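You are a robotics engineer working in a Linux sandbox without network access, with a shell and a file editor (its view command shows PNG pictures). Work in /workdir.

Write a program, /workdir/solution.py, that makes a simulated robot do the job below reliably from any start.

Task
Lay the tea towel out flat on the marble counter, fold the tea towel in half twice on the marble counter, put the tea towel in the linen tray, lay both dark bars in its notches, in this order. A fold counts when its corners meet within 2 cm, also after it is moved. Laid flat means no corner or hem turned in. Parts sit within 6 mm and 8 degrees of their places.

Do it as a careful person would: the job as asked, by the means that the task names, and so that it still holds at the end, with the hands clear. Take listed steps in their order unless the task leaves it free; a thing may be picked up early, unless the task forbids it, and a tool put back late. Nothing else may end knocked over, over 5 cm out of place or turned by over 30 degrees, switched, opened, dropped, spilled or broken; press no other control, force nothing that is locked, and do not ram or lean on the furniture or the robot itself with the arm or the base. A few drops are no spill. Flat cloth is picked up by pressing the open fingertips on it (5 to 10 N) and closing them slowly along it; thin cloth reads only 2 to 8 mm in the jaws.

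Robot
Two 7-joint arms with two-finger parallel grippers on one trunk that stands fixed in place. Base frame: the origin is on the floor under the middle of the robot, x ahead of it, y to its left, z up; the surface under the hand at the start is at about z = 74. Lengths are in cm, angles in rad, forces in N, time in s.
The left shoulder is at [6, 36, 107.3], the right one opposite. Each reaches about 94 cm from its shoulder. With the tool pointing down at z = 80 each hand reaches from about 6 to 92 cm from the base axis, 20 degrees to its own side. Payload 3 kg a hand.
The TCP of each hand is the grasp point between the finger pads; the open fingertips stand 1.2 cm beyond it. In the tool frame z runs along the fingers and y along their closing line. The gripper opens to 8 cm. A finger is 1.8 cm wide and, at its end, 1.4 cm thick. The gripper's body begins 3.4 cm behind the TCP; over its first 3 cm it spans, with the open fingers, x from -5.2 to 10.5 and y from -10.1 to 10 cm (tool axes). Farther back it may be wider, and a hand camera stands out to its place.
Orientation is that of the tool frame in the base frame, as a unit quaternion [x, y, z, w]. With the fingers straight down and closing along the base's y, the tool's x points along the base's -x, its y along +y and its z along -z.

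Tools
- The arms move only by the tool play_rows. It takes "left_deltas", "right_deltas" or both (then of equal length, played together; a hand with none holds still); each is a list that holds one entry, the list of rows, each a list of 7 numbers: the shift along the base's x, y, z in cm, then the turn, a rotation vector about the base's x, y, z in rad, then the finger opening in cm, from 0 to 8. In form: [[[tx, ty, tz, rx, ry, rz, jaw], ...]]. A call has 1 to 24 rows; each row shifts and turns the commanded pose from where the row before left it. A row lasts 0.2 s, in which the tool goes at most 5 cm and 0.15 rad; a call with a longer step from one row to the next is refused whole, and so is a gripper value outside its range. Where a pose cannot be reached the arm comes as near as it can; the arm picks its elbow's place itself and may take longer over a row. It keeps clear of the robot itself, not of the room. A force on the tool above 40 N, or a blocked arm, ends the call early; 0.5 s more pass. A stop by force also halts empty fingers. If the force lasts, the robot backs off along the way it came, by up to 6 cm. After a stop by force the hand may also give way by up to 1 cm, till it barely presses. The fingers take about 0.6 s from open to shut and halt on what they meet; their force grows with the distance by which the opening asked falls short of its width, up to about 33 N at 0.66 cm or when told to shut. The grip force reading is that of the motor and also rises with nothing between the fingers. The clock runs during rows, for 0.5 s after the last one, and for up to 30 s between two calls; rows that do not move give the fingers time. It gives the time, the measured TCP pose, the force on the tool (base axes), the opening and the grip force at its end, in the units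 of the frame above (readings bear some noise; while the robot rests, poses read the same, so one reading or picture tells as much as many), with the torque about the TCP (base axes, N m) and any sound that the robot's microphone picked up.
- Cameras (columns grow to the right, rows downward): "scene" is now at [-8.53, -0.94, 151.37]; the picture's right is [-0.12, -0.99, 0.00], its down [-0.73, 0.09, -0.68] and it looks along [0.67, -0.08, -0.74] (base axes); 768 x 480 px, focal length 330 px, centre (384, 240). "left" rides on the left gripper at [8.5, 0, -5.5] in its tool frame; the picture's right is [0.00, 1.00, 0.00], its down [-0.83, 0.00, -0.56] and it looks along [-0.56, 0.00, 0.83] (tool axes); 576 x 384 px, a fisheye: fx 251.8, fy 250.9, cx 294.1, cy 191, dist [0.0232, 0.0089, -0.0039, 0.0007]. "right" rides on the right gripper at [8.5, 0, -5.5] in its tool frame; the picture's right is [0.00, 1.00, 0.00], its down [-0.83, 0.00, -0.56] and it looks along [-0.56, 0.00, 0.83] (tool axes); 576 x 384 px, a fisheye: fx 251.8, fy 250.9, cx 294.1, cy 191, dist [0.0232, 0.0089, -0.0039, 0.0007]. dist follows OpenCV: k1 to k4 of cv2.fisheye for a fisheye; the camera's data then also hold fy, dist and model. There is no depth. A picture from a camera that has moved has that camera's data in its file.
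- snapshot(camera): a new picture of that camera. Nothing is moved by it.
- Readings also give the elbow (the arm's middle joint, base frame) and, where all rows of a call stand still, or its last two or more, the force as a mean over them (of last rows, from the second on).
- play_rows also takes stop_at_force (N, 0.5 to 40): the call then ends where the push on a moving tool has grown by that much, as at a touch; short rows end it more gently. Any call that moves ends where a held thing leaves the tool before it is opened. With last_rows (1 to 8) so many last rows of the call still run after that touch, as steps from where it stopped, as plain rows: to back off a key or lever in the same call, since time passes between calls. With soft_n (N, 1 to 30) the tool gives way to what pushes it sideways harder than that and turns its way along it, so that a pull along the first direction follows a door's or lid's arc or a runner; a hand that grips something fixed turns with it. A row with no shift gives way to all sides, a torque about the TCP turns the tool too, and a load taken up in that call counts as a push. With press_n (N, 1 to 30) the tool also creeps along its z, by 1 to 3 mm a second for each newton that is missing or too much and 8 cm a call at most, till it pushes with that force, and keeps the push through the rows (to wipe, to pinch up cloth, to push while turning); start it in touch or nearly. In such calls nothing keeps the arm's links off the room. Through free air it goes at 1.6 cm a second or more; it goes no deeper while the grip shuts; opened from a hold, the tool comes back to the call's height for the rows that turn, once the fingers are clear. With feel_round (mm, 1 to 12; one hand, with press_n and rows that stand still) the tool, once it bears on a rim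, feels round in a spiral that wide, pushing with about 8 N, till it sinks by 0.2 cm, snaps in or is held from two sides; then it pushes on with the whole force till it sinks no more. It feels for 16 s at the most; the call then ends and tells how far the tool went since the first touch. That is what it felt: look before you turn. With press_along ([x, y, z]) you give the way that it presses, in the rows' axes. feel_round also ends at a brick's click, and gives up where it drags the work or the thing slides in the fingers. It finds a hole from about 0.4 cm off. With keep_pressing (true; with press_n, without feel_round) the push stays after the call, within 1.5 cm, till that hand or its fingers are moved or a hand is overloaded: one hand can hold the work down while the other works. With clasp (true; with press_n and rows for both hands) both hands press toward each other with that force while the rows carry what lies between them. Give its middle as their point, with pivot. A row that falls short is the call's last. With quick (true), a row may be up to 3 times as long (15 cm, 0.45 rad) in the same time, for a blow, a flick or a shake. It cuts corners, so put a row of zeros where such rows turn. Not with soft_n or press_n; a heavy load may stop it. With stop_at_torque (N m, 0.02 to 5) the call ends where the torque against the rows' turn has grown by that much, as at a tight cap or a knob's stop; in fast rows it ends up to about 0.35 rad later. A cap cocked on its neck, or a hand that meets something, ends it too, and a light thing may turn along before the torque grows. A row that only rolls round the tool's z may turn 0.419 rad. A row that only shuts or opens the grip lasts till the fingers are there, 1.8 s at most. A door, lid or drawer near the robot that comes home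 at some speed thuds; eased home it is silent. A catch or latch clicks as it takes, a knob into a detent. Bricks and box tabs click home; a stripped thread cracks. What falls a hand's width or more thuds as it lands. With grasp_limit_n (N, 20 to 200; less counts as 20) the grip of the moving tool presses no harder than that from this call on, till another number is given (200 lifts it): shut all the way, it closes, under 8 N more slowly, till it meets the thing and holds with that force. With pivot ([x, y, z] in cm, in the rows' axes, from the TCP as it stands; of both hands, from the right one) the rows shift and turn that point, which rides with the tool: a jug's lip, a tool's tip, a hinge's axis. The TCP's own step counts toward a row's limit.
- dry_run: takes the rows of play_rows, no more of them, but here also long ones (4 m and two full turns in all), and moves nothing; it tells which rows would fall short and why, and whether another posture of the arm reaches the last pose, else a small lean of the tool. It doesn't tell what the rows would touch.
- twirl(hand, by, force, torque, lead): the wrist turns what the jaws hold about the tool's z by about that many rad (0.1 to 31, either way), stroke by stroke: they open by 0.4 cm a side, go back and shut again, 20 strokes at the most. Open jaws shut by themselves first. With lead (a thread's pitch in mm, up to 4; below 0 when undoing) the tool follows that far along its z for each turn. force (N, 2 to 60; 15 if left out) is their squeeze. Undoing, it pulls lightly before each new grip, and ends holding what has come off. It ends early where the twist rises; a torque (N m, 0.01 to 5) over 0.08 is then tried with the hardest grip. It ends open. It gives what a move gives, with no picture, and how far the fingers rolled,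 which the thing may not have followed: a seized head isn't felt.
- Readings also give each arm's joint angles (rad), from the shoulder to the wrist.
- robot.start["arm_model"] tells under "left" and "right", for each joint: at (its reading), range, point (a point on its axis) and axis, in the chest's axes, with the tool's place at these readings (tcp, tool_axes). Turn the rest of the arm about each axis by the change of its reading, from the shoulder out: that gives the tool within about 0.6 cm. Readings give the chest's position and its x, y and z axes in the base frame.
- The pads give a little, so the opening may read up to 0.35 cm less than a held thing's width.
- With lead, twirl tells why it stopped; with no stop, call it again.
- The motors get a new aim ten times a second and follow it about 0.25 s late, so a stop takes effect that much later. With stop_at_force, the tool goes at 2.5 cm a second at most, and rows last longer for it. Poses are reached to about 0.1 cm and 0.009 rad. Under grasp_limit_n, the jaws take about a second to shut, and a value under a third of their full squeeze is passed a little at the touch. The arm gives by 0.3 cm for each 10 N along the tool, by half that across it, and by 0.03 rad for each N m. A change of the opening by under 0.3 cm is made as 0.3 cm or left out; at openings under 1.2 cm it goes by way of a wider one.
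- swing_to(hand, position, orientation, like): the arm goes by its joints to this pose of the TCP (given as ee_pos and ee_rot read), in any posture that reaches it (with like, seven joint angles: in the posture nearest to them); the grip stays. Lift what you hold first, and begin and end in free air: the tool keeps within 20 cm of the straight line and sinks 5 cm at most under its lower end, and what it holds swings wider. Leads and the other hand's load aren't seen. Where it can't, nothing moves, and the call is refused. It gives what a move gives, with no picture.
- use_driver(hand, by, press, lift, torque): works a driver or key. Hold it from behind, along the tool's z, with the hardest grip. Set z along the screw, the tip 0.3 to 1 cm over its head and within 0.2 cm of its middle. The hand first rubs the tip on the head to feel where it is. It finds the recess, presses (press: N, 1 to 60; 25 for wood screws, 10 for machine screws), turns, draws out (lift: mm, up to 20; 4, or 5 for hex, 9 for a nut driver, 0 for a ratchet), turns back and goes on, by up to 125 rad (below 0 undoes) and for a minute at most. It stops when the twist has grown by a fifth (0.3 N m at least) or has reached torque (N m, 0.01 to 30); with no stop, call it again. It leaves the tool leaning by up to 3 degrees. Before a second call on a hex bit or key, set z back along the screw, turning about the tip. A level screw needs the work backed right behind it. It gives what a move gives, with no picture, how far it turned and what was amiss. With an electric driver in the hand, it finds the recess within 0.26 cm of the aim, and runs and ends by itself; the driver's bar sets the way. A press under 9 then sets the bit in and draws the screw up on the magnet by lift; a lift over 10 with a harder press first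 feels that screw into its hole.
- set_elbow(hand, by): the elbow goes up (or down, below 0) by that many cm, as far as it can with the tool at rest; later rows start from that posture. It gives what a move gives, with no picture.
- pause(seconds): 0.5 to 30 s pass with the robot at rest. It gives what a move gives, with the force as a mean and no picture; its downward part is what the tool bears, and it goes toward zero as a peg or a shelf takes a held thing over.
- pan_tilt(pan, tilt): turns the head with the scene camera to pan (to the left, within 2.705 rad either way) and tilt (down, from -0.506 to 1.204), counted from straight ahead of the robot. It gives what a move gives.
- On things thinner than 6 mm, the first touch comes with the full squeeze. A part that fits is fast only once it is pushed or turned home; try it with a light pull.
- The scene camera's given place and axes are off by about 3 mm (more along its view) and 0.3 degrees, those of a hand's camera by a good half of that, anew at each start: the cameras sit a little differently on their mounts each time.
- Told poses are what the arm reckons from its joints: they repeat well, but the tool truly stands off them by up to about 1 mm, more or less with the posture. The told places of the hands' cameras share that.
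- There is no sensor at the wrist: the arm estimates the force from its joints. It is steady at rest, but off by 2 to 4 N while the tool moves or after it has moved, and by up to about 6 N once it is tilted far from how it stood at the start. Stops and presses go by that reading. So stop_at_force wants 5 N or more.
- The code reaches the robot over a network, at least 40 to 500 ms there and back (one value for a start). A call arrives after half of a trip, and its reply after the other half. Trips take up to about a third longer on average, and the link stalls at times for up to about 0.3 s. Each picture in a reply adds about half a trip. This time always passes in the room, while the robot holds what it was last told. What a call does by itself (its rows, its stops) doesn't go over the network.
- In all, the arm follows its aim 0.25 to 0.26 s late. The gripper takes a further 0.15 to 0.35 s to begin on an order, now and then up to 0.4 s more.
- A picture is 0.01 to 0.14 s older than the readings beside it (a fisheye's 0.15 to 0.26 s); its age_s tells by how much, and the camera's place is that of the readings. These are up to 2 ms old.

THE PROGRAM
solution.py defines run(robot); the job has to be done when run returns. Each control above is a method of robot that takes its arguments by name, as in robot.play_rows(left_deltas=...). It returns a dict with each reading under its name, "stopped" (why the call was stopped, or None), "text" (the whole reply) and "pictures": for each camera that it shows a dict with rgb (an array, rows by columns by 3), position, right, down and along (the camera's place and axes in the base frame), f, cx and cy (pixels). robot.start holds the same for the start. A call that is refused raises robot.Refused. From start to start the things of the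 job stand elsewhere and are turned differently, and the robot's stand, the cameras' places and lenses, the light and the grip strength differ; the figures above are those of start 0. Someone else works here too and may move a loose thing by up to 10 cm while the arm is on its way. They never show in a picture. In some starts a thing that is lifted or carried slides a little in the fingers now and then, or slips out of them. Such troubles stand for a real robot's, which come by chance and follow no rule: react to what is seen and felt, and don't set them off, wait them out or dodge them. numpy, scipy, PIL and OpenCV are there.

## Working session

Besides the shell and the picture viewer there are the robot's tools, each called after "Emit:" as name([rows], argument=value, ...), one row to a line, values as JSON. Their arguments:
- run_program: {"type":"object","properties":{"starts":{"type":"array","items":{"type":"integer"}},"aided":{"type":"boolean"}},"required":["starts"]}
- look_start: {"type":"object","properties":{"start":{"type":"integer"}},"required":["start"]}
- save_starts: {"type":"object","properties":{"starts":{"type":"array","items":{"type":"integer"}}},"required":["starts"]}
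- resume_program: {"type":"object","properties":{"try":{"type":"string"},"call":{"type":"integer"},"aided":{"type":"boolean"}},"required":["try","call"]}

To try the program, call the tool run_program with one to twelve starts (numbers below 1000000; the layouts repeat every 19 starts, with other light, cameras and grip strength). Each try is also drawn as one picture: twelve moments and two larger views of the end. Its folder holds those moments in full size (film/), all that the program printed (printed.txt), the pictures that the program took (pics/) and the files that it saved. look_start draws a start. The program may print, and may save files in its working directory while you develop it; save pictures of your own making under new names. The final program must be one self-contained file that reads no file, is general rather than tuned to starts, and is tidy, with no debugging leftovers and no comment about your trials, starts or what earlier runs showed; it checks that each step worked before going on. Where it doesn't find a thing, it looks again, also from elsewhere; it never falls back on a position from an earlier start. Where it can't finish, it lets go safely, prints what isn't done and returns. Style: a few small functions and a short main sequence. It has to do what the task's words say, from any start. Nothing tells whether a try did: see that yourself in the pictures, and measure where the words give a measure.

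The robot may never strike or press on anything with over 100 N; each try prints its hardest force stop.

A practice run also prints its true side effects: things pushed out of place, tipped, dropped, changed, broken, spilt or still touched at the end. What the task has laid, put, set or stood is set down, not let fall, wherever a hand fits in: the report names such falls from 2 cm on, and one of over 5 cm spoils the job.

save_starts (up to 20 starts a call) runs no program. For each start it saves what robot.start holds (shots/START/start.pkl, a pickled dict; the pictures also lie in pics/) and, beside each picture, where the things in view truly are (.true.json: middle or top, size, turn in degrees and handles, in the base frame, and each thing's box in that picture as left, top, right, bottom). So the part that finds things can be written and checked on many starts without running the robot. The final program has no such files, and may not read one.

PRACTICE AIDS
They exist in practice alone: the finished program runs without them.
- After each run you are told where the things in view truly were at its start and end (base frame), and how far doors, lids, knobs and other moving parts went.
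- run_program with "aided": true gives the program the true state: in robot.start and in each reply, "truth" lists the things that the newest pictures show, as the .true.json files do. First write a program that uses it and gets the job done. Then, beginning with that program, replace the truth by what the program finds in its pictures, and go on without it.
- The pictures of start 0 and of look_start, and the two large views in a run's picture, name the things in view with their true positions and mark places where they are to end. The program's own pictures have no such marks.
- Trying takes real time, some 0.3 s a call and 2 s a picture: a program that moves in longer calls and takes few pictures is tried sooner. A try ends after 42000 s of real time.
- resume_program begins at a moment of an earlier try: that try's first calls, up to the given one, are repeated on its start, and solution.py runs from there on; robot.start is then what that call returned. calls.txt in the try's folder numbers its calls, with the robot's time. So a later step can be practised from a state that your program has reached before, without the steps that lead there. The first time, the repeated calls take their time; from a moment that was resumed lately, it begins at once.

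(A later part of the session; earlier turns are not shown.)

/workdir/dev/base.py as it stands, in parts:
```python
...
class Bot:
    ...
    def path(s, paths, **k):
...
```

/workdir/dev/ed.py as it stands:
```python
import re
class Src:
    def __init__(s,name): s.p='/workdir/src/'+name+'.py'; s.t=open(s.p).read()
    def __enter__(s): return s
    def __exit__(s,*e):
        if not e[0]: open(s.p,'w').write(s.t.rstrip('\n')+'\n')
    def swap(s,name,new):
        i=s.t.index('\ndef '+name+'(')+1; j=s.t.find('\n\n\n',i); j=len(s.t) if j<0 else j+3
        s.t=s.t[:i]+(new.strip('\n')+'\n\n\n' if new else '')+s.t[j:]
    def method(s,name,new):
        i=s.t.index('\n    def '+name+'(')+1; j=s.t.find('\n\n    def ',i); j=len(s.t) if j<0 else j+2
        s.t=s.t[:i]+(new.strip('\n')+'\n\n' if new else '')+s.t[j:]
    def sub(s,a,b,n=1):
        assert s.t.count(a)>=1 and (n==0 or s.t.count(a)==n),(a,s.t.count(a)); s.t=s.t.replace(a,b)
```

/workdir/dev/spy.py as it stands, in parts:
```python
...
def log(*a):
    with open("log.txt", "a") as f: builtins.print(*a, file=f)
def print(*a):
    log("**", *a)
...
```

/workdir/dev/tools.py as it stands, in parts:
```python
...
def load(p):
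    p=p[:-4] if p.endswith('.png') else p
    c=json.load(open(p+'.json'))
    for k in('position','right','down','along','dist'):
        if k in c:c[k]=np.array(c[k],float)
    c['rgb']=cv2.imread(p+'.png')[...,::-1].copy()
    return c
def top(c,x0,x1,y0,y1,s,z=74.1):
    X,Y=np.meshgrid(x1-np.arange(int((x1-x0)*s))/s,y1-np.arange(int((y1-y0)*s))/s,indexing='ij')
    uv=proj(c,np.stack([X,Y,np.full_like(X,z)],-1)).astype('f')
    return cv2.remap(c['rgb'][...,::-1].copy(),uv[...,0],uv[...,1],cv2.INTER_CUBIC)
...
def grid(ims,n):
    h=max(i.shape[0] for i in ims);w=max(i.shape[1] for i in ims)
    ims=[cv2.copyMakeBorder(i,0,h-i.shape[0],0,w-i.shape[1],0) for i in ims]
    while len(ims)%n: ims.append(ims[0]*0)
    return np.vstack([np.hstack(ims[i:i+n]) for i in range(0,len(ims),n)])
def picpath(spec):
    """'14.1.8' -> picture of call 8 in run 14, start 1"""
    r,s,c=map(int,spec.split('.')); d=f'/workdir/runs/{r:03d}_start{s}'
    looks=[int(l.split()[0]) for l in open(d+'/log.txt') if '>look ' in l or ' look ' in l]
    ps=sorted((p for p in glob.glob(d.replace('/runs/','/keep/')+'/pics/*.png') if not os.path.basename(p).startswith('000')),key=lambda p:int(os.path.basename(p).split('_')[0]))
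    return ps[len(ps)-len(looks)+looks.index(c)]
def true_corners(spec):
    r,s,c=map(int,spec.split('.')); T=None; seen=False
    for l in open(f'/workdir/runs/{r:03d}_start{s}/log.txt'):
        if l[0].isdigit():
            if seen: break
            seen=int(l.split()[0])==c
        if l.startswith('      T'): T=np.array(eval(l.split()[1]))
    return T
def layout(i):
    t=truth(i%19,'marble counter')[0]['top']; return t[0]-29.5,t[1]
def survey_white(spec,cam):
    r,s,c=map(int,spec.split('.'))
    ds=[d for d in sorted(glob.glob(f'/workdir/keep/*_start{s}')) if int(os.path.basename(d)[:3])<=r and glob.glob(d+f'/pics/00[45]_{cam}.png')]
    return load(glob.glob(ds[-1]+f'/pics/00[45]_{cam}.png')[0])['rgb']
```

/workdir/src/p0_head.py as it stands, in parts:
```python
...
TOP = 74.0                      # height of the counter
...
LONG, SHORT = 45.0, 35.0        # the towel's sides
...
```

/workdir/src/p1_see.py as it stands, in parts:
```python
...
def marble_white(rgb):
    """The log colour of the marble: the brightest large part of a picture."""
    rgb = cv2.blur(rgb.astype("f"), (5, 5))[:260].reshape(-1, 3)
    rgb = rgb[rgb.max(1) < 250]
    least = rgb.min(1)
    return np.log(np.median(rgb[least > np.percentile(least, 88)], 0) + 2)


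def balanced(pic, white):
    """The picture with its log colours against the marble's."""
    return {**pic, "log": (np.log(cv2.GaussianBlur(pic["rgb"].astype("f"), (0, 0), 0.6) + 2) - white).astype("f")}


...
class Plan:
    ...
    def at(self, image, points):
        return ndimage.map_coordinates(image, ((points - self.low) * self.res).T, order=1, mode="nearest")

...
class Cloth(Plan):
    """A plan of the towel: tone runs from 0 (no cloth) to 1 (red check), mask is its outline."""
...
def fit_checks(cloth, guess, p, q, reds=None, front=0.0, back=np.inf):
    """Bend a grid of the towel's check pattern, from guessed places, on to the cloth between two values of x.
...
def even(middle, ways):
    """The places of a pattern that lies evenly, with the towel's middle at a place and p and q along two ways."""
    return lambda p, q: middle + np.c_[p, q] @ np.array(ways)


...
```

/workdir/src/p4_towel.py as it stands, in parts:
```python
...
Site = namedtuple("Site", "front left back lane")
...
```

```bash
cd /workdir; cat dev/tv.py; for s in 075_start277 075_start275 081_start315 081_start317 067_start250 067_start247; do echo $s $(grep ">look" runs/$s/log.txt | awk '{print $1":"$3":"$4}' | sed 's/see_cloth>//; s/>look//; s/view>//g' | tail -22 | head -22 | tr '\n' ' ' | cut -c1-700); done
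```

```text
import sys;sys.path.insert(0,'/workdir/dev')
from tools import *
# tv.py cols scale spec...  : plan views of the towel's place
ims=[]
for spec in sys.argv[3:]:
    s=int(spec.split('.')[1]); F,cy=layout(s); c=load(picpath(spec)); lane=np.clip(cy+16.5,8,21)
    im=top(c,F-7,F+43,lane-32,lane+32,float(sys.argv[2])); im=np.clip(im.astype('f')*200/np.percentile(im,80),0,255).astype('u1')
    cv2.putText(im,spec,(4,14),0,.5,(0,200,0),2); ims.append(im)
cv2.imwrite('/workdir/v/a.png',grid(ims,int(sys.argv[1])))
075_start277 8:survey_with_both>look:left 9:survey_with_both>look:right 12:spread>overview:left 15:spread>spread_by_corner><genexpr>:left 24:spread>spread_by_corner>pinch_tail>view:right 37:spread>spread_by_corner>pinch_mate>view:right 39:spread>spread_by_corner>pinch_mate:right 54:spread>overview:left 62:spread>overview:left 79:check_folded>see_pack>view:left 86:put_in_tray>slide_to_edge>see_pack>view:left 93:put_in_tray>slide_to_edge>see_pack>view:left 95:put_in_tray>see_tray:right 108:check_stowed>see_tray:right 110:check_stowed>see_pack>view:right 112:lay_bars>see_tray:right 114:lay_bars>fetch_bar>move_bar>take_bar:right 125:lay_bars>see_tray:right 127:lay_bars>fetch_bar>move_bar>take_bar:right 137:l
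075_start275 9:survey_with_both>look:right 12:spread>overview:left 20:spread>spread_by_corner><genexpr>:left 29:spread>spread_by_corner>pinch_tail>view:right 46:spread>spread_by_corner>pinch_mate>view:right 48:spread>spread_by_corner>pinch_mate:right 63:spread>overview:left 71:spread>overview:left 79:spread>overview:left 87:spread>overview:left 104:check_folded>see_pack>view:left 111:put_in_tray>slide_to_edge>see_pack>view:left 113:put_in_tray>see_tray:right 126:check_stowed>see_tray:right 128:check_stowed>see_pack>view:right 130:lay_bars>see_tray:right 132:lay_bars>fetch_bar>move_bar>take_bar:right 142:lay_bars>see_tray:right 144:lay_bars>fetch_bar>move_bar>take_bar:right 154:lay_bars>see_tray:right 156
081_start315 1:survey>first_sight:scene 2:survey_with_both>move:L[49.5,9.3,107.0] 3:survey_with_both>rest: 4:survey_with_both>look:left 5:survey_with_both>look:right 6:survey_with_both>move:L[63.2,13.2,116.0] 7:survey_with_both>rest: 8:survey_with_both>look:left 9:survey_with_both>look:right 12:spread>overview:left 15:spread>spread_by_corner><genexpr>:left 24:spread>spread_by_corner>pinch_tail>view:right 37:spread>spread_by_corner>pinch_mate>view:right 39:spread>spread_by_corner>pinch_mate:right 54:spread>overview:left 62:spread>overview:left 64:fold_once:left 65:fold_once:right 76:peek:right 81:peek:right
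081_start317 1:survey>first_sight:scene 2:survey_with_both>move:L[59.8,24.2,107.0] 3:survey_with_both>rest: 4:survey_with_both>look:left 5:survey_with_both>look:right 6:survey_with_both>move:L[73.2,28.2,116.0] 7:survey_with_both>rest: 8:survey_with_both>look:left 9:survey_with_both>look:right 12:spread>overview:left 15:spread>spread_by_corner><genexpr>:left 24:spread>spread_by_corner>pinch_tail>view:right 37:spread>spread_by_corner>pinch_mate>view:right 39:spread>spread_by_corner>pinch_mate:right 56:spread>overview:left 64:spread>overview:left 66:fold_once:left 67:fold_once:right 78:peek:right
067_start250 2:survey_with_both>move:L[49.4,13.5,107.0] 3:survey_with_both>rest>rest: 4:survey_with_both>look:left 5:survey_with_both>look:right 6:survey_with_both>move:L[63.6,17.4,116.1] 7:survey_with_both>rest>rest: 8:survey_with_both>look:left 9:survey_with_both>look:right 12:spread>overview:left 15:spread>spread_by_corner><genexpr>:left 24:spread>spread_by_corner>pinch_tail>view:right 37:spread>spread_by_corner>pinch_mate>view:right 39:spread>spread_by_corner>pinch_mate:right 54:spread>overview:left 62:spread>overview:left 79:check_folded>see_pack>view:left 86:put_in_tray>slide_to_edge>see_pack>view:left 88:put_in_tray>see_tray:right 96:put_in_tray>rest:scene 97:put_in_tray>rest:right 103:check_stowe
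067_start247 62:spread>overview:left 70:spread>overview:left 78:spread>overview:left 95:check_folded>see_pack>view:left 102:put_in_tray>slide_to_edge>see_pack>view:left 104:put_in_tray>see_tray:right 112:put_in_tray>rest:scene 113:put_in_tray>rest:right 119:check_stowed>see_tray:right 121:check_stowed>see_pack>view:right 123:lay_bars>see_tray:right 125:lay_bars>fetch_bar>move_bar>take_bar:right 131:lay_bars>see_tray:right 133:lay_bars>fetch_bar>move_bar>take_bar:right 143:lay_bars>see_tray:right 151:lay_bars>see_tray:right 159:lay_bars>see_tray:right 167:lay_bars>see_tray:right 169:lay_bars>fetch_bar>move_bar>take_bar:right 179:lay_bars>see_tray:right 181:lay_bars><genexpr>>sits_well:right 183:lay_bars><
```

```bash
cd /workdir; python3 - <<'E'
import sys;sys.path.insert(0,'dev')
from tools import *
ims=[]
for spec in '75.277.62 75.277.79 81.315.64 81.315.81 75.275.87 75.275.104 67.250.62 67.250.79 67.247.78 67.247.95 81.306.81 81.306.155'.split():
    s=int(spec.split('.')[1]); F,cy=layout(s); lane=np.clip(cy+16.5,8,21)
    try: c=load(picpath(spec))
    except Exception as e: print(spec,e); continue
    T=true_corners(spec); flat=np.ptp(T[:,1])>20
    im=top(c,F-1,F+39,lane-25,lane+25,9) if flat else top(c,F+1,F+25,lane-27,lane+3,15,74.7)
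    im=np.clip(im.astype('f')*200/np.percentile(im,80),0,255).astype('u1'); cv2.putText(im,spec,(4,14),0,.5,(0,200,0),2); ims.append(im)
cv2.imwrite('v/a.png',grid(ims,4))
E
```

```text
(no output)
```

View /workdir/v/a.png

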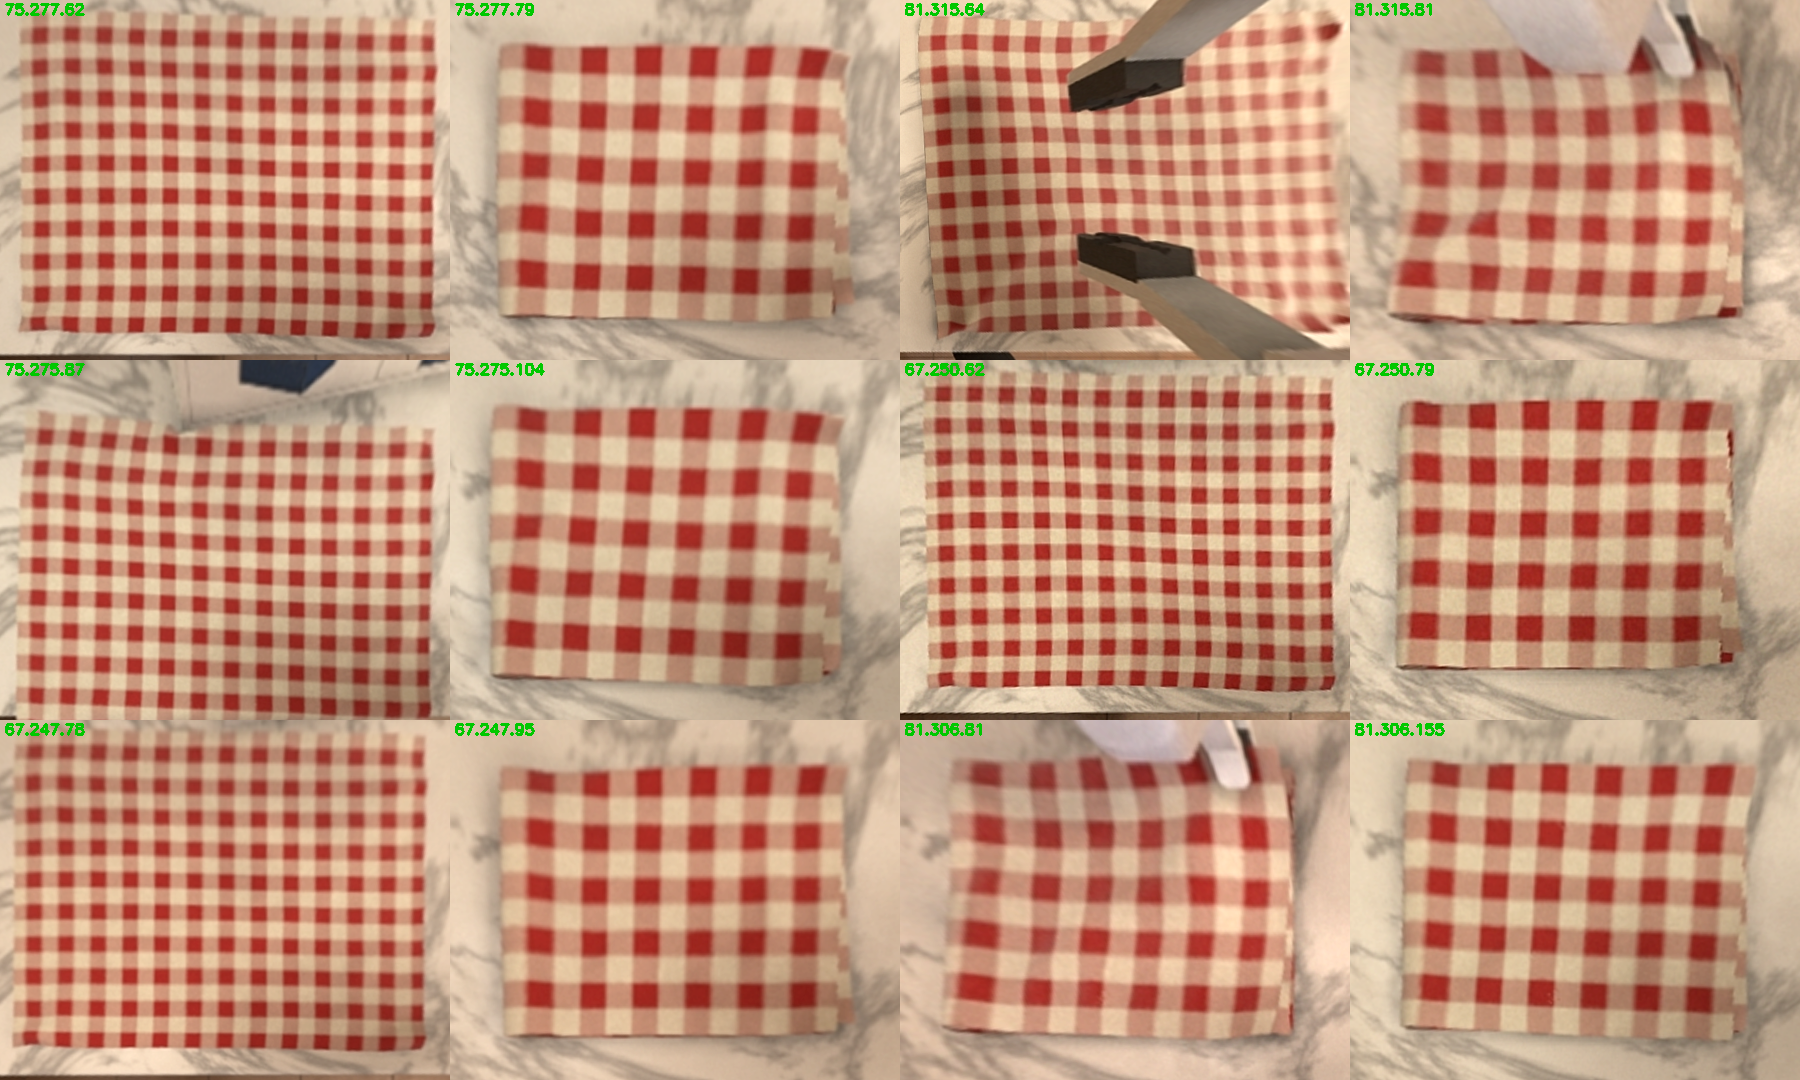

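```bash
cd /workdir; python3 dev/f2q.py $(seq 50 75) >/dev/null 2>&1; python3 - <<'E'
import pickle,numpy as np
rows=pickle.load(open('/tmp/f2.pk','rb'))
A=[]
for r in rows:
    S,F=r['flat'],r['f1']   # fr nr nl fl
    if abs(F[0,0]-F[1,0])>1.2 or abs(F[3,0]-F[2,0])>1.2: continue
    ex=np.linalg.norm(S[1,:2]-S[3,:2])-np.linalg.norm(S[2,:2]-S[0,:2]); sk=ex*57/45/2
    u=(S[2]+S[3]-S[0]-S[1])[:2]; u/=np.linalg.norm(u)
    P=r.get('pack')
    A.append([int(r['name'][:3]),int(r['name'][4:])%19,sk,r['sk'],(S[3]-S[2])[:2]@u,(S[0]-S[1])[:2]@u,F[3,1]-F[2,1],F[0,1]-F[1,1],*((P[2]-P[3])[:2] if P is not None else (np.nan,)*2),F[3,0]-F[2,0]])
A=np.array(A); print(len(A))
for lo,hi in ((-3,-.5),(-.5,0),(0,.4),(.4,.8),(.8,1.2),(1.2,4)):
    m=(A[:,2]>lo)&(A[:,2]<=hi); 
    if m.any(): print(lo,hi,m.sum(),'sk,seen,flatL,flatR,Ldy,Rdy,splitx,splity',np.nanmean(A[m,2:10],0).round(2),np.nanstd(A[m,6:10],0).round(2))
for a,b in ((2,6),(2,7),(4,6),(5,7),(6,9),(10,8),(10,9)):
    m=~np.isnan(A[:,b]); print(a,b,np.polyfit(A[m,a],A[m,b],1).round(2),np.corrcoef(A[m,a],A[m,b])[0,1].round(2))
for l in range(19):
    m=(A[:,1]==l)&~np.isnan(A[:,9]); print(l,(A[m,9]-A[m,6]).round(1).tolist())
E
grep -c "unskew>stroke>press" runs/06[3-8]_*/log.txt runs/075_*/log.txt runs/081_*/log.txt | grep -v ":0" | wc -l; grep -h -B9 -A9 "unskew>stroke>press" runs/06[3-8]_*/log.txt runs/075_*/log.txt runs/081_*/log.txt | grep fit_sheet | awk '{printf "%s ", $5}'
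```

```text
118
-3 -0.5 42 sk,seen,flatL,flatR,Ldy,Rdy,splitx,splity [-1.13  0.08 -0.97 -1.29 -0.68 -0.84 -0.04 -0.8 ] [0.31 0.37 1.3  1.78]
-0.5 0 9 sk,seen,flatL,flatR,Ldy,Rdy,splitx,splity [-0.18  0.21  0.14 -0.49 -0.14 -0.52  0.37 -0.93] [0.34 0.35 0.47 0.68]
0 0.4 29 sk,seen,flatL,flatR,Ldy,Rdy,splitx,splity [ 0.23  0.41  0.44  0.02 -0.02 -0.49  0.15 -0.82] [0.24 0.36 0.43 0.66]
0.4 0.8 20 sk,seen,flatL,flatR,Ldy,Rdy,splitx,splity [ 0.58  0.55  0.63  0.54  0.02 -0.19  0.24 -0.36] [0.28 0.32 0.79 1.39]
0.8 1.2 13 sk,seen,flatL,flatR,Ldy,Rdy,splitx,splity [ 0.97  0.72  1.14  0.79  0.11 -0.21  0.25 -0.93] [0.24 0.22 0.38 0.23]
1.2 4 5 sk,seen,flatL,flatR,Ldy,Rdy,splitx,splity [ 1.31  0.75  1.44  1.19  0.62  0.34 -0.67 -0.5 ] [0.54 0.51 0.66 1.06]
2 6 [ 0.44 -0.17] 0.79
2 7 [ 0.38 -0.46] 0.69
4 6 [ 0.43 -0.25] 0.79
5 7 [ 0.4 -0.4] 0.79
6 9 [ 0.33 -0.68] 0.11
10 8 [-0.49  0.22] -0.14
10 9 [-0.66 -0.6 ] -0.13
0 [0.0, -1.9, 0.2, -1.2, -1.2, -1.0]
1 [1.5, -0.6, -1.0, -0.4, -0.8, -0.7]
2 [0.3, -0.1, -0.1, -0.8, -0.6]
3 [1.2, -1.8, -1.1, -1.0, -1.5]
4 [0.0, -0.8, -1.8, -1.0]
5 [-0.4, -1.3, -1.3, -1.4]
6 [-1.3, 3.8, -1.1, -0.8]
7 [0.1, -0.9, -0.3, -0.9]
8 [-1.5, 0.2, 0.2, -0.9, -1.2, -1.1]
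9 [-0.4, -1.4]
10 [-0.6, 1.9, -1.3, -0.5, -0.7]
11 [0.3, -1.1, -1.2, -1.3, -1.6]
12 [1.6, -0.3, -0.8, -1.0, -0.9, -0.8]
13 [0.1, 0.0, -0.7, -1.1]
14 [1.6, 0.6, -1.0, -1.3, -1.0]
15 [1.6, -1.2, 0.5, -1.2, -0.7, -1.0]
16 [1.9, -0.6, 0.5, -0.5, -0.4, -0.6, -0.5]
17 [-7.9, -1.2, -0.7, -0.6, -0.7]
18 [1.5, -1.5, -0.7, -0.8]
83
-1.53 -0.57 0.18 -1.19 -0.17 0.82 -1.18 0.52 -1.16 -0.49 0.21 -1.03 -0.12 0.79 -0.93 0.43 -0.66 -0.34 0.02 0.98 -1.32 0.05 -0.72 0.28 -1.19 -0.37 0.22 -1.20 0.29 -1.69 1.08 -1.36 0.91 -1.52 0.62 -1.33 0.70 -1.57 0.42 -1.05 0.30 -0.58 0.75 -1.37 0.24 -1.29 0.51 -1.25 0.49 -1.49 0.66 -1.26 0.50 -1.01 0.52 -1.01 0.69 -1.37 0.17 -1.30 0.30 -0.48 -1.74 0.58 -0.65 0.37 -1.51 0.46 -0.49 0.61 -1.38 0.37 -1.07 0.46 -0.85 0.39 -0.98 0.69 -0.75 0.50 -0.33 0.64 -0.96 0.22 -1.03 0.26 -1.35 0.44 -0.38 0.57 -0.17 0.74 -1.08 0.75 -1.27 0.49 -1.56 0.87 -1.57 0.14 -1.30 0.67 -0.84 -0.30 -0.15 0.17 -0.85 0.46 -0.89 0.62 -0.81 0.64 -1.03 0.48 -1.03 1.02 -0.27 -1.16 0.71 -1.25 1.09 -0.55 1.10 -0.59 0.75 -1.12 1.00 -1.36 1.06 -1.51 -1.34 0.97 -1.12 0.33 -1.39 0.74 -1.13 0.58 -1.36 0.86 -1.19 0.41 -1.30 0.50 -1.18 1.60 1.62 0.98 -0.91 0.32 -1.01 0.41 -1.13 0.50 -1.04 0.79 -0.67 0.75 -1.65 0.34 -0.62 0.66 -0.99 0.55 -1.08 1.25 -1.18 0.46 -1.53 1.05 -1.23 0.66 -0.94 0.78 -1.26 0.87 -1.11 0.63 -1.03 0.59 
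```

```bash
cd /workdir; python3 - <<'E'
import sys; sys.path.insert(0,'dev')
from ed import Src
with Src('p1_see') as s:
    s.sub('''def sheet_corners(sheet, inset=0.0):''','''def fit_layers(cloth, reds, side):
    """At the folded towel's near right corner: how far its layers reach, and where the top one ends.

    That one is the far left (1) or the near right (-1) corner of the spread towel.
    """
    points = cloth.points(cloth.mask)
    outer = np.percentile(points[np.linalg.norm(points - points[points.sum(1).argmin()], axis=1) < 6], 1, axis=0)
    guess = even(outer + (SHORT / 2 + 0.4, LONG / 2 + 0.6), -side * np.eye(2)[::-1])
    top = fit_checks(cloth, guess, *side * np.mgrid[13:22:0.4, 9:17:0.4], reds)
    return np.array([outer, top.at(side * LONG / 2, side * SHORT / 2)]), top.misfit


def sheet_corners(sheet, inset=0.0):''')
E
cat > dev/t_layers.py <<'E'
import sys;sys.path.insert(0,'/workdir/dev')
from tools import *
exec(''.join(open(f).read() for f in sorted(glob.glob('/workdir/src/p*.py'))))
A=[]
for run in sys.argv[1:]:
  for d in sorted(glob.glob(f'/workdir/runs/{int(run):03d}_start*')):
    s=d.split('start')[1]
    for l in open(d+'/log.txt'):
        w=l.split()
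        if l.startswith('   survey'): site=Site(*eval(w[1]))
        if l.startswith('   flat'): reds=eval(''.join(w[2:]))
        if l[0].isdigit() and 'peek>look' in l: call=w[0]
        if l[0].isdigit() and 'fold_once>move' in l: hands=[eval(x[1:]) for x in w if x[:2] in('L[','R[')]
        if l.startswith('   peek') and w[1]!='released':
            P=np.array(eval(w[2])); side=-1 if w[1]=='strip' else 1; spec=f'{run}.{s}.{call}'
            pic=balanced(load(picpath(spec)),marble_white(survey_white(spec,'right')))
            (O,T),m=fit_layers(Cloth(pic,site,TOP+(0.8 if side>0 else 0.3)),reds,side)
            Q=P if side>0 else P[:2]; hx=eval(w[3])[0] if side>0 else hands[1][0]
            k=(2,3) if side>0 else (0,1)
            A.append([side,*(O-Q[:,:2].min(0)),*(T-Q[-1,:2]),hx-P[k,0].mean(),hx-T[0],P[k[1],0]-P[k[0],0]])
            print(spec,w[1][:6],'Oerr',(O-Q[:,:2].min(0)).round(1),'Terr',(T-Q[-1,:2]).round(1),'z',Q[-1,2],'misfit %.3f'%m,'hand-T %.1f'%(hx-T[0]),'top-under %.1f'%A[-1][-1])
A=np.array(A)
for s in (-1,1): print(s,A[A[:,0]==s,1:].mean(0).round(2),A[A[:,0]==s,1:].std(0).round(2))
E
grep -m2 "peek" runs/081_start306/log.txt | cut -c1-100;  grep -m3 "peek>look\|peek right" runs/081_start306/log.txt | cut -c1-100; python3 dev/t_layers.py 81
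```

```text
75 [180] peek>move R[47.6,-18.8,96.0] F[1,-1,-1] o1.51 Jr[-0.0,-0.1,0.4,2.5,0.1,0.7,0.3]
76 [0] peek>look right
76 [0] peek>look right
81 [0] peek>look right
87 [0] peek>look right
81.304.76 strip Oerr [-0.3 -0.2] Terr [0.7 0.8] z 74.3 misfit 0.045 hand-T 15.3 top-under 0.0
81.306.76 strip Oerr [-0.3 -0.3] Terr [0.7 0.6] z 74.7 misfit 0.056 hand-T 15.5 top-under -0.1
81.306.81 first Oerr [ 0.2 -0.3] Terr [0.5 0.4] z 75.6 misfit 0.042 hand-T 15.8 top-under -0.2
81.306.87 back0: Oerr [0.2 0. ] Terr [0.5 0.2] z 75.4 misfit 0.041 hand-T 15.8 top-under -0.4
81.306.93 back0: Oerr [0.4 0.1] Terr [0.6 0.1] z 75.4 misfit 0.040 hand-T 15.9 top-under -0.2
81.306.99 back0: Oerr [0.4 0. ] Terr [0.5 0.2] z 75.4 misfit 0.042 hand-T 15.9 top-under -0.4
81.306.145 strip Oerr [ 0.1 -0.1] Terr [0.4 0.1] z 74.3 misfit 0.046 hand-T 16.1 top-under -0.4
81.306.150 first Oerr [0.5 0. ] Terr [0.5 0.2] z 75.0 misfit 0.039 hand-T 16.0 top-under -0.6
81.307.90 strip Oerr [-0.2  0. ] Terr [0.2 0.4] z 74.1 misfit 0.042 hand-T 16.2 top-under -0.4
81.307.95 first Oerr [0.  0.1] Terr [0.3 0.5] z 75.7 misfit 0.038 hand-T 15.7 top-under 0.2
81.307.100 back2: Oerr [-0.2  0.1] Terr [0.2 0.2] z 75.4 misfit 0.040 hand-T 16.0 top-under -0.1
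81.307.105 back2: Oerr [-0.   0.1] Terr [0.3 0.3] z 75.3 misfit 0.039 hand-T 16.0 top-under -0.2
81.307.110 back2: Oerr [-0.1  0. ] Terr [0.4 0.3] z 75.3 misfit 0.040 hand-T 15.9 top-under -0.2
81.307.169 strip Oerr [-0.3  0. ] Terr [0. 0.] z 74.2 misfit 0.042 hand-T 16.6 top-under -0.2
81.307.174 first Oerr [0.2 0.2] Terr [0.3 0.2] z 75.0 misfit 0.036 hand-T 16.3 top-under -0.2
81.309.147 strip Oerr [ 0.  -0.2] Terr [0.9 1.1] z 75.8 misfit 0.054 hand-T 15.6 top-under -1.0
81.310.89 strip Oerr [-0.2 -0.5] Terr [-0.3  1.1] z 75.7 misfit 0.063 hand-T 16.4 top-under -0.4
81.310.94 first Oerr [ 0.2 -0.3] Terr [0.4 0.4] z 75.8 misfit 0.044 hand-T 15.6 top-under 0.3
81.310.99 back2: Oerr [-0.   0.4] Terr [0.3 0.3] z 75.6 misfit 0.046 hand-T 15.9 top-under 0.2
81.310.104 back2: Oerr [-0.1  0.1] Terr [0.4 0.2] z 75.7 misfit 0.044 hand-T 15.7 top-under 0.2
81.310.109 back2: Oerr [-0.1  0.3] Terr [0.3 0.3] z 75.6 misfit 0.043 hand-T 15.8 top-under 0.2
81.310.155 strip Oerr [-0.2  0. ] Terr [-0.1 -0. ] z 74.2 misfit 0.046 hand-T 16.4 top-under -0.1
81.312.76 strip Oerr [0.1 0.2] Terr [-0.1 -0. ] z 74.6 misfit 0.040 hand-T 16.9 top-under -0.5
81.312.81 first Oerr [0.  0.2] Terr [0.1 0.1] z 74.9 misfit 0.041 hand-T 16.3 top-under -0.5
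81.314.121 strip Oerr [-0.2 -0.1] Terr [-0.7 -0. ] z 74.3 misfit 0.045 hand-T 16.6 top-under 0.4
81.315.76 strip Oerr [-0.2  0. ] Terr [-0.5  0. ] z 74.3 misfit 0.052 hand-T 16.7 top-under 0.1
81.315.81 first Oerr [-0.   0.3] Terr [0.4 0.3] z 76.0 misfit 0.049 hand-T 15.7 top-under -0.7
81.317.78 strip Oerr [-0.5 -0.1] Terr [0.4 0.6] z 74.5 misfit 0.045 hand-T 15.5 top-under -0.1
81.319.82 strip Oerr [-0.3 -0.3] Terr [0.8 0.6] z 75.0 misfit 0.055 hand-T 15.1 top-under -0.4
81.320.76 strip Oerr [0. 0.] Terr [0.5 0.2] z 74.3 misfit 0.049 hand-T 15.9 top-under -0.3
81.322.76 strip Oerr [ 0.  -0.1] Terr [-0.3 -0.6] z 74.4 misfit 0.044 hand-T 16.3 top-under 0.2
-1 [-0.17 -0.11  0.18  0.32 16.14 16.07 -0.21] [0.17 0.16 0.48 0.44 0.22 0.54 0.32]
1 [ 0.1   0.08  0.38  0.27 16.19 15.89 -0.16] [0.2  0.18 0.13 0.09 0.15 0.2  0.3 ]
```

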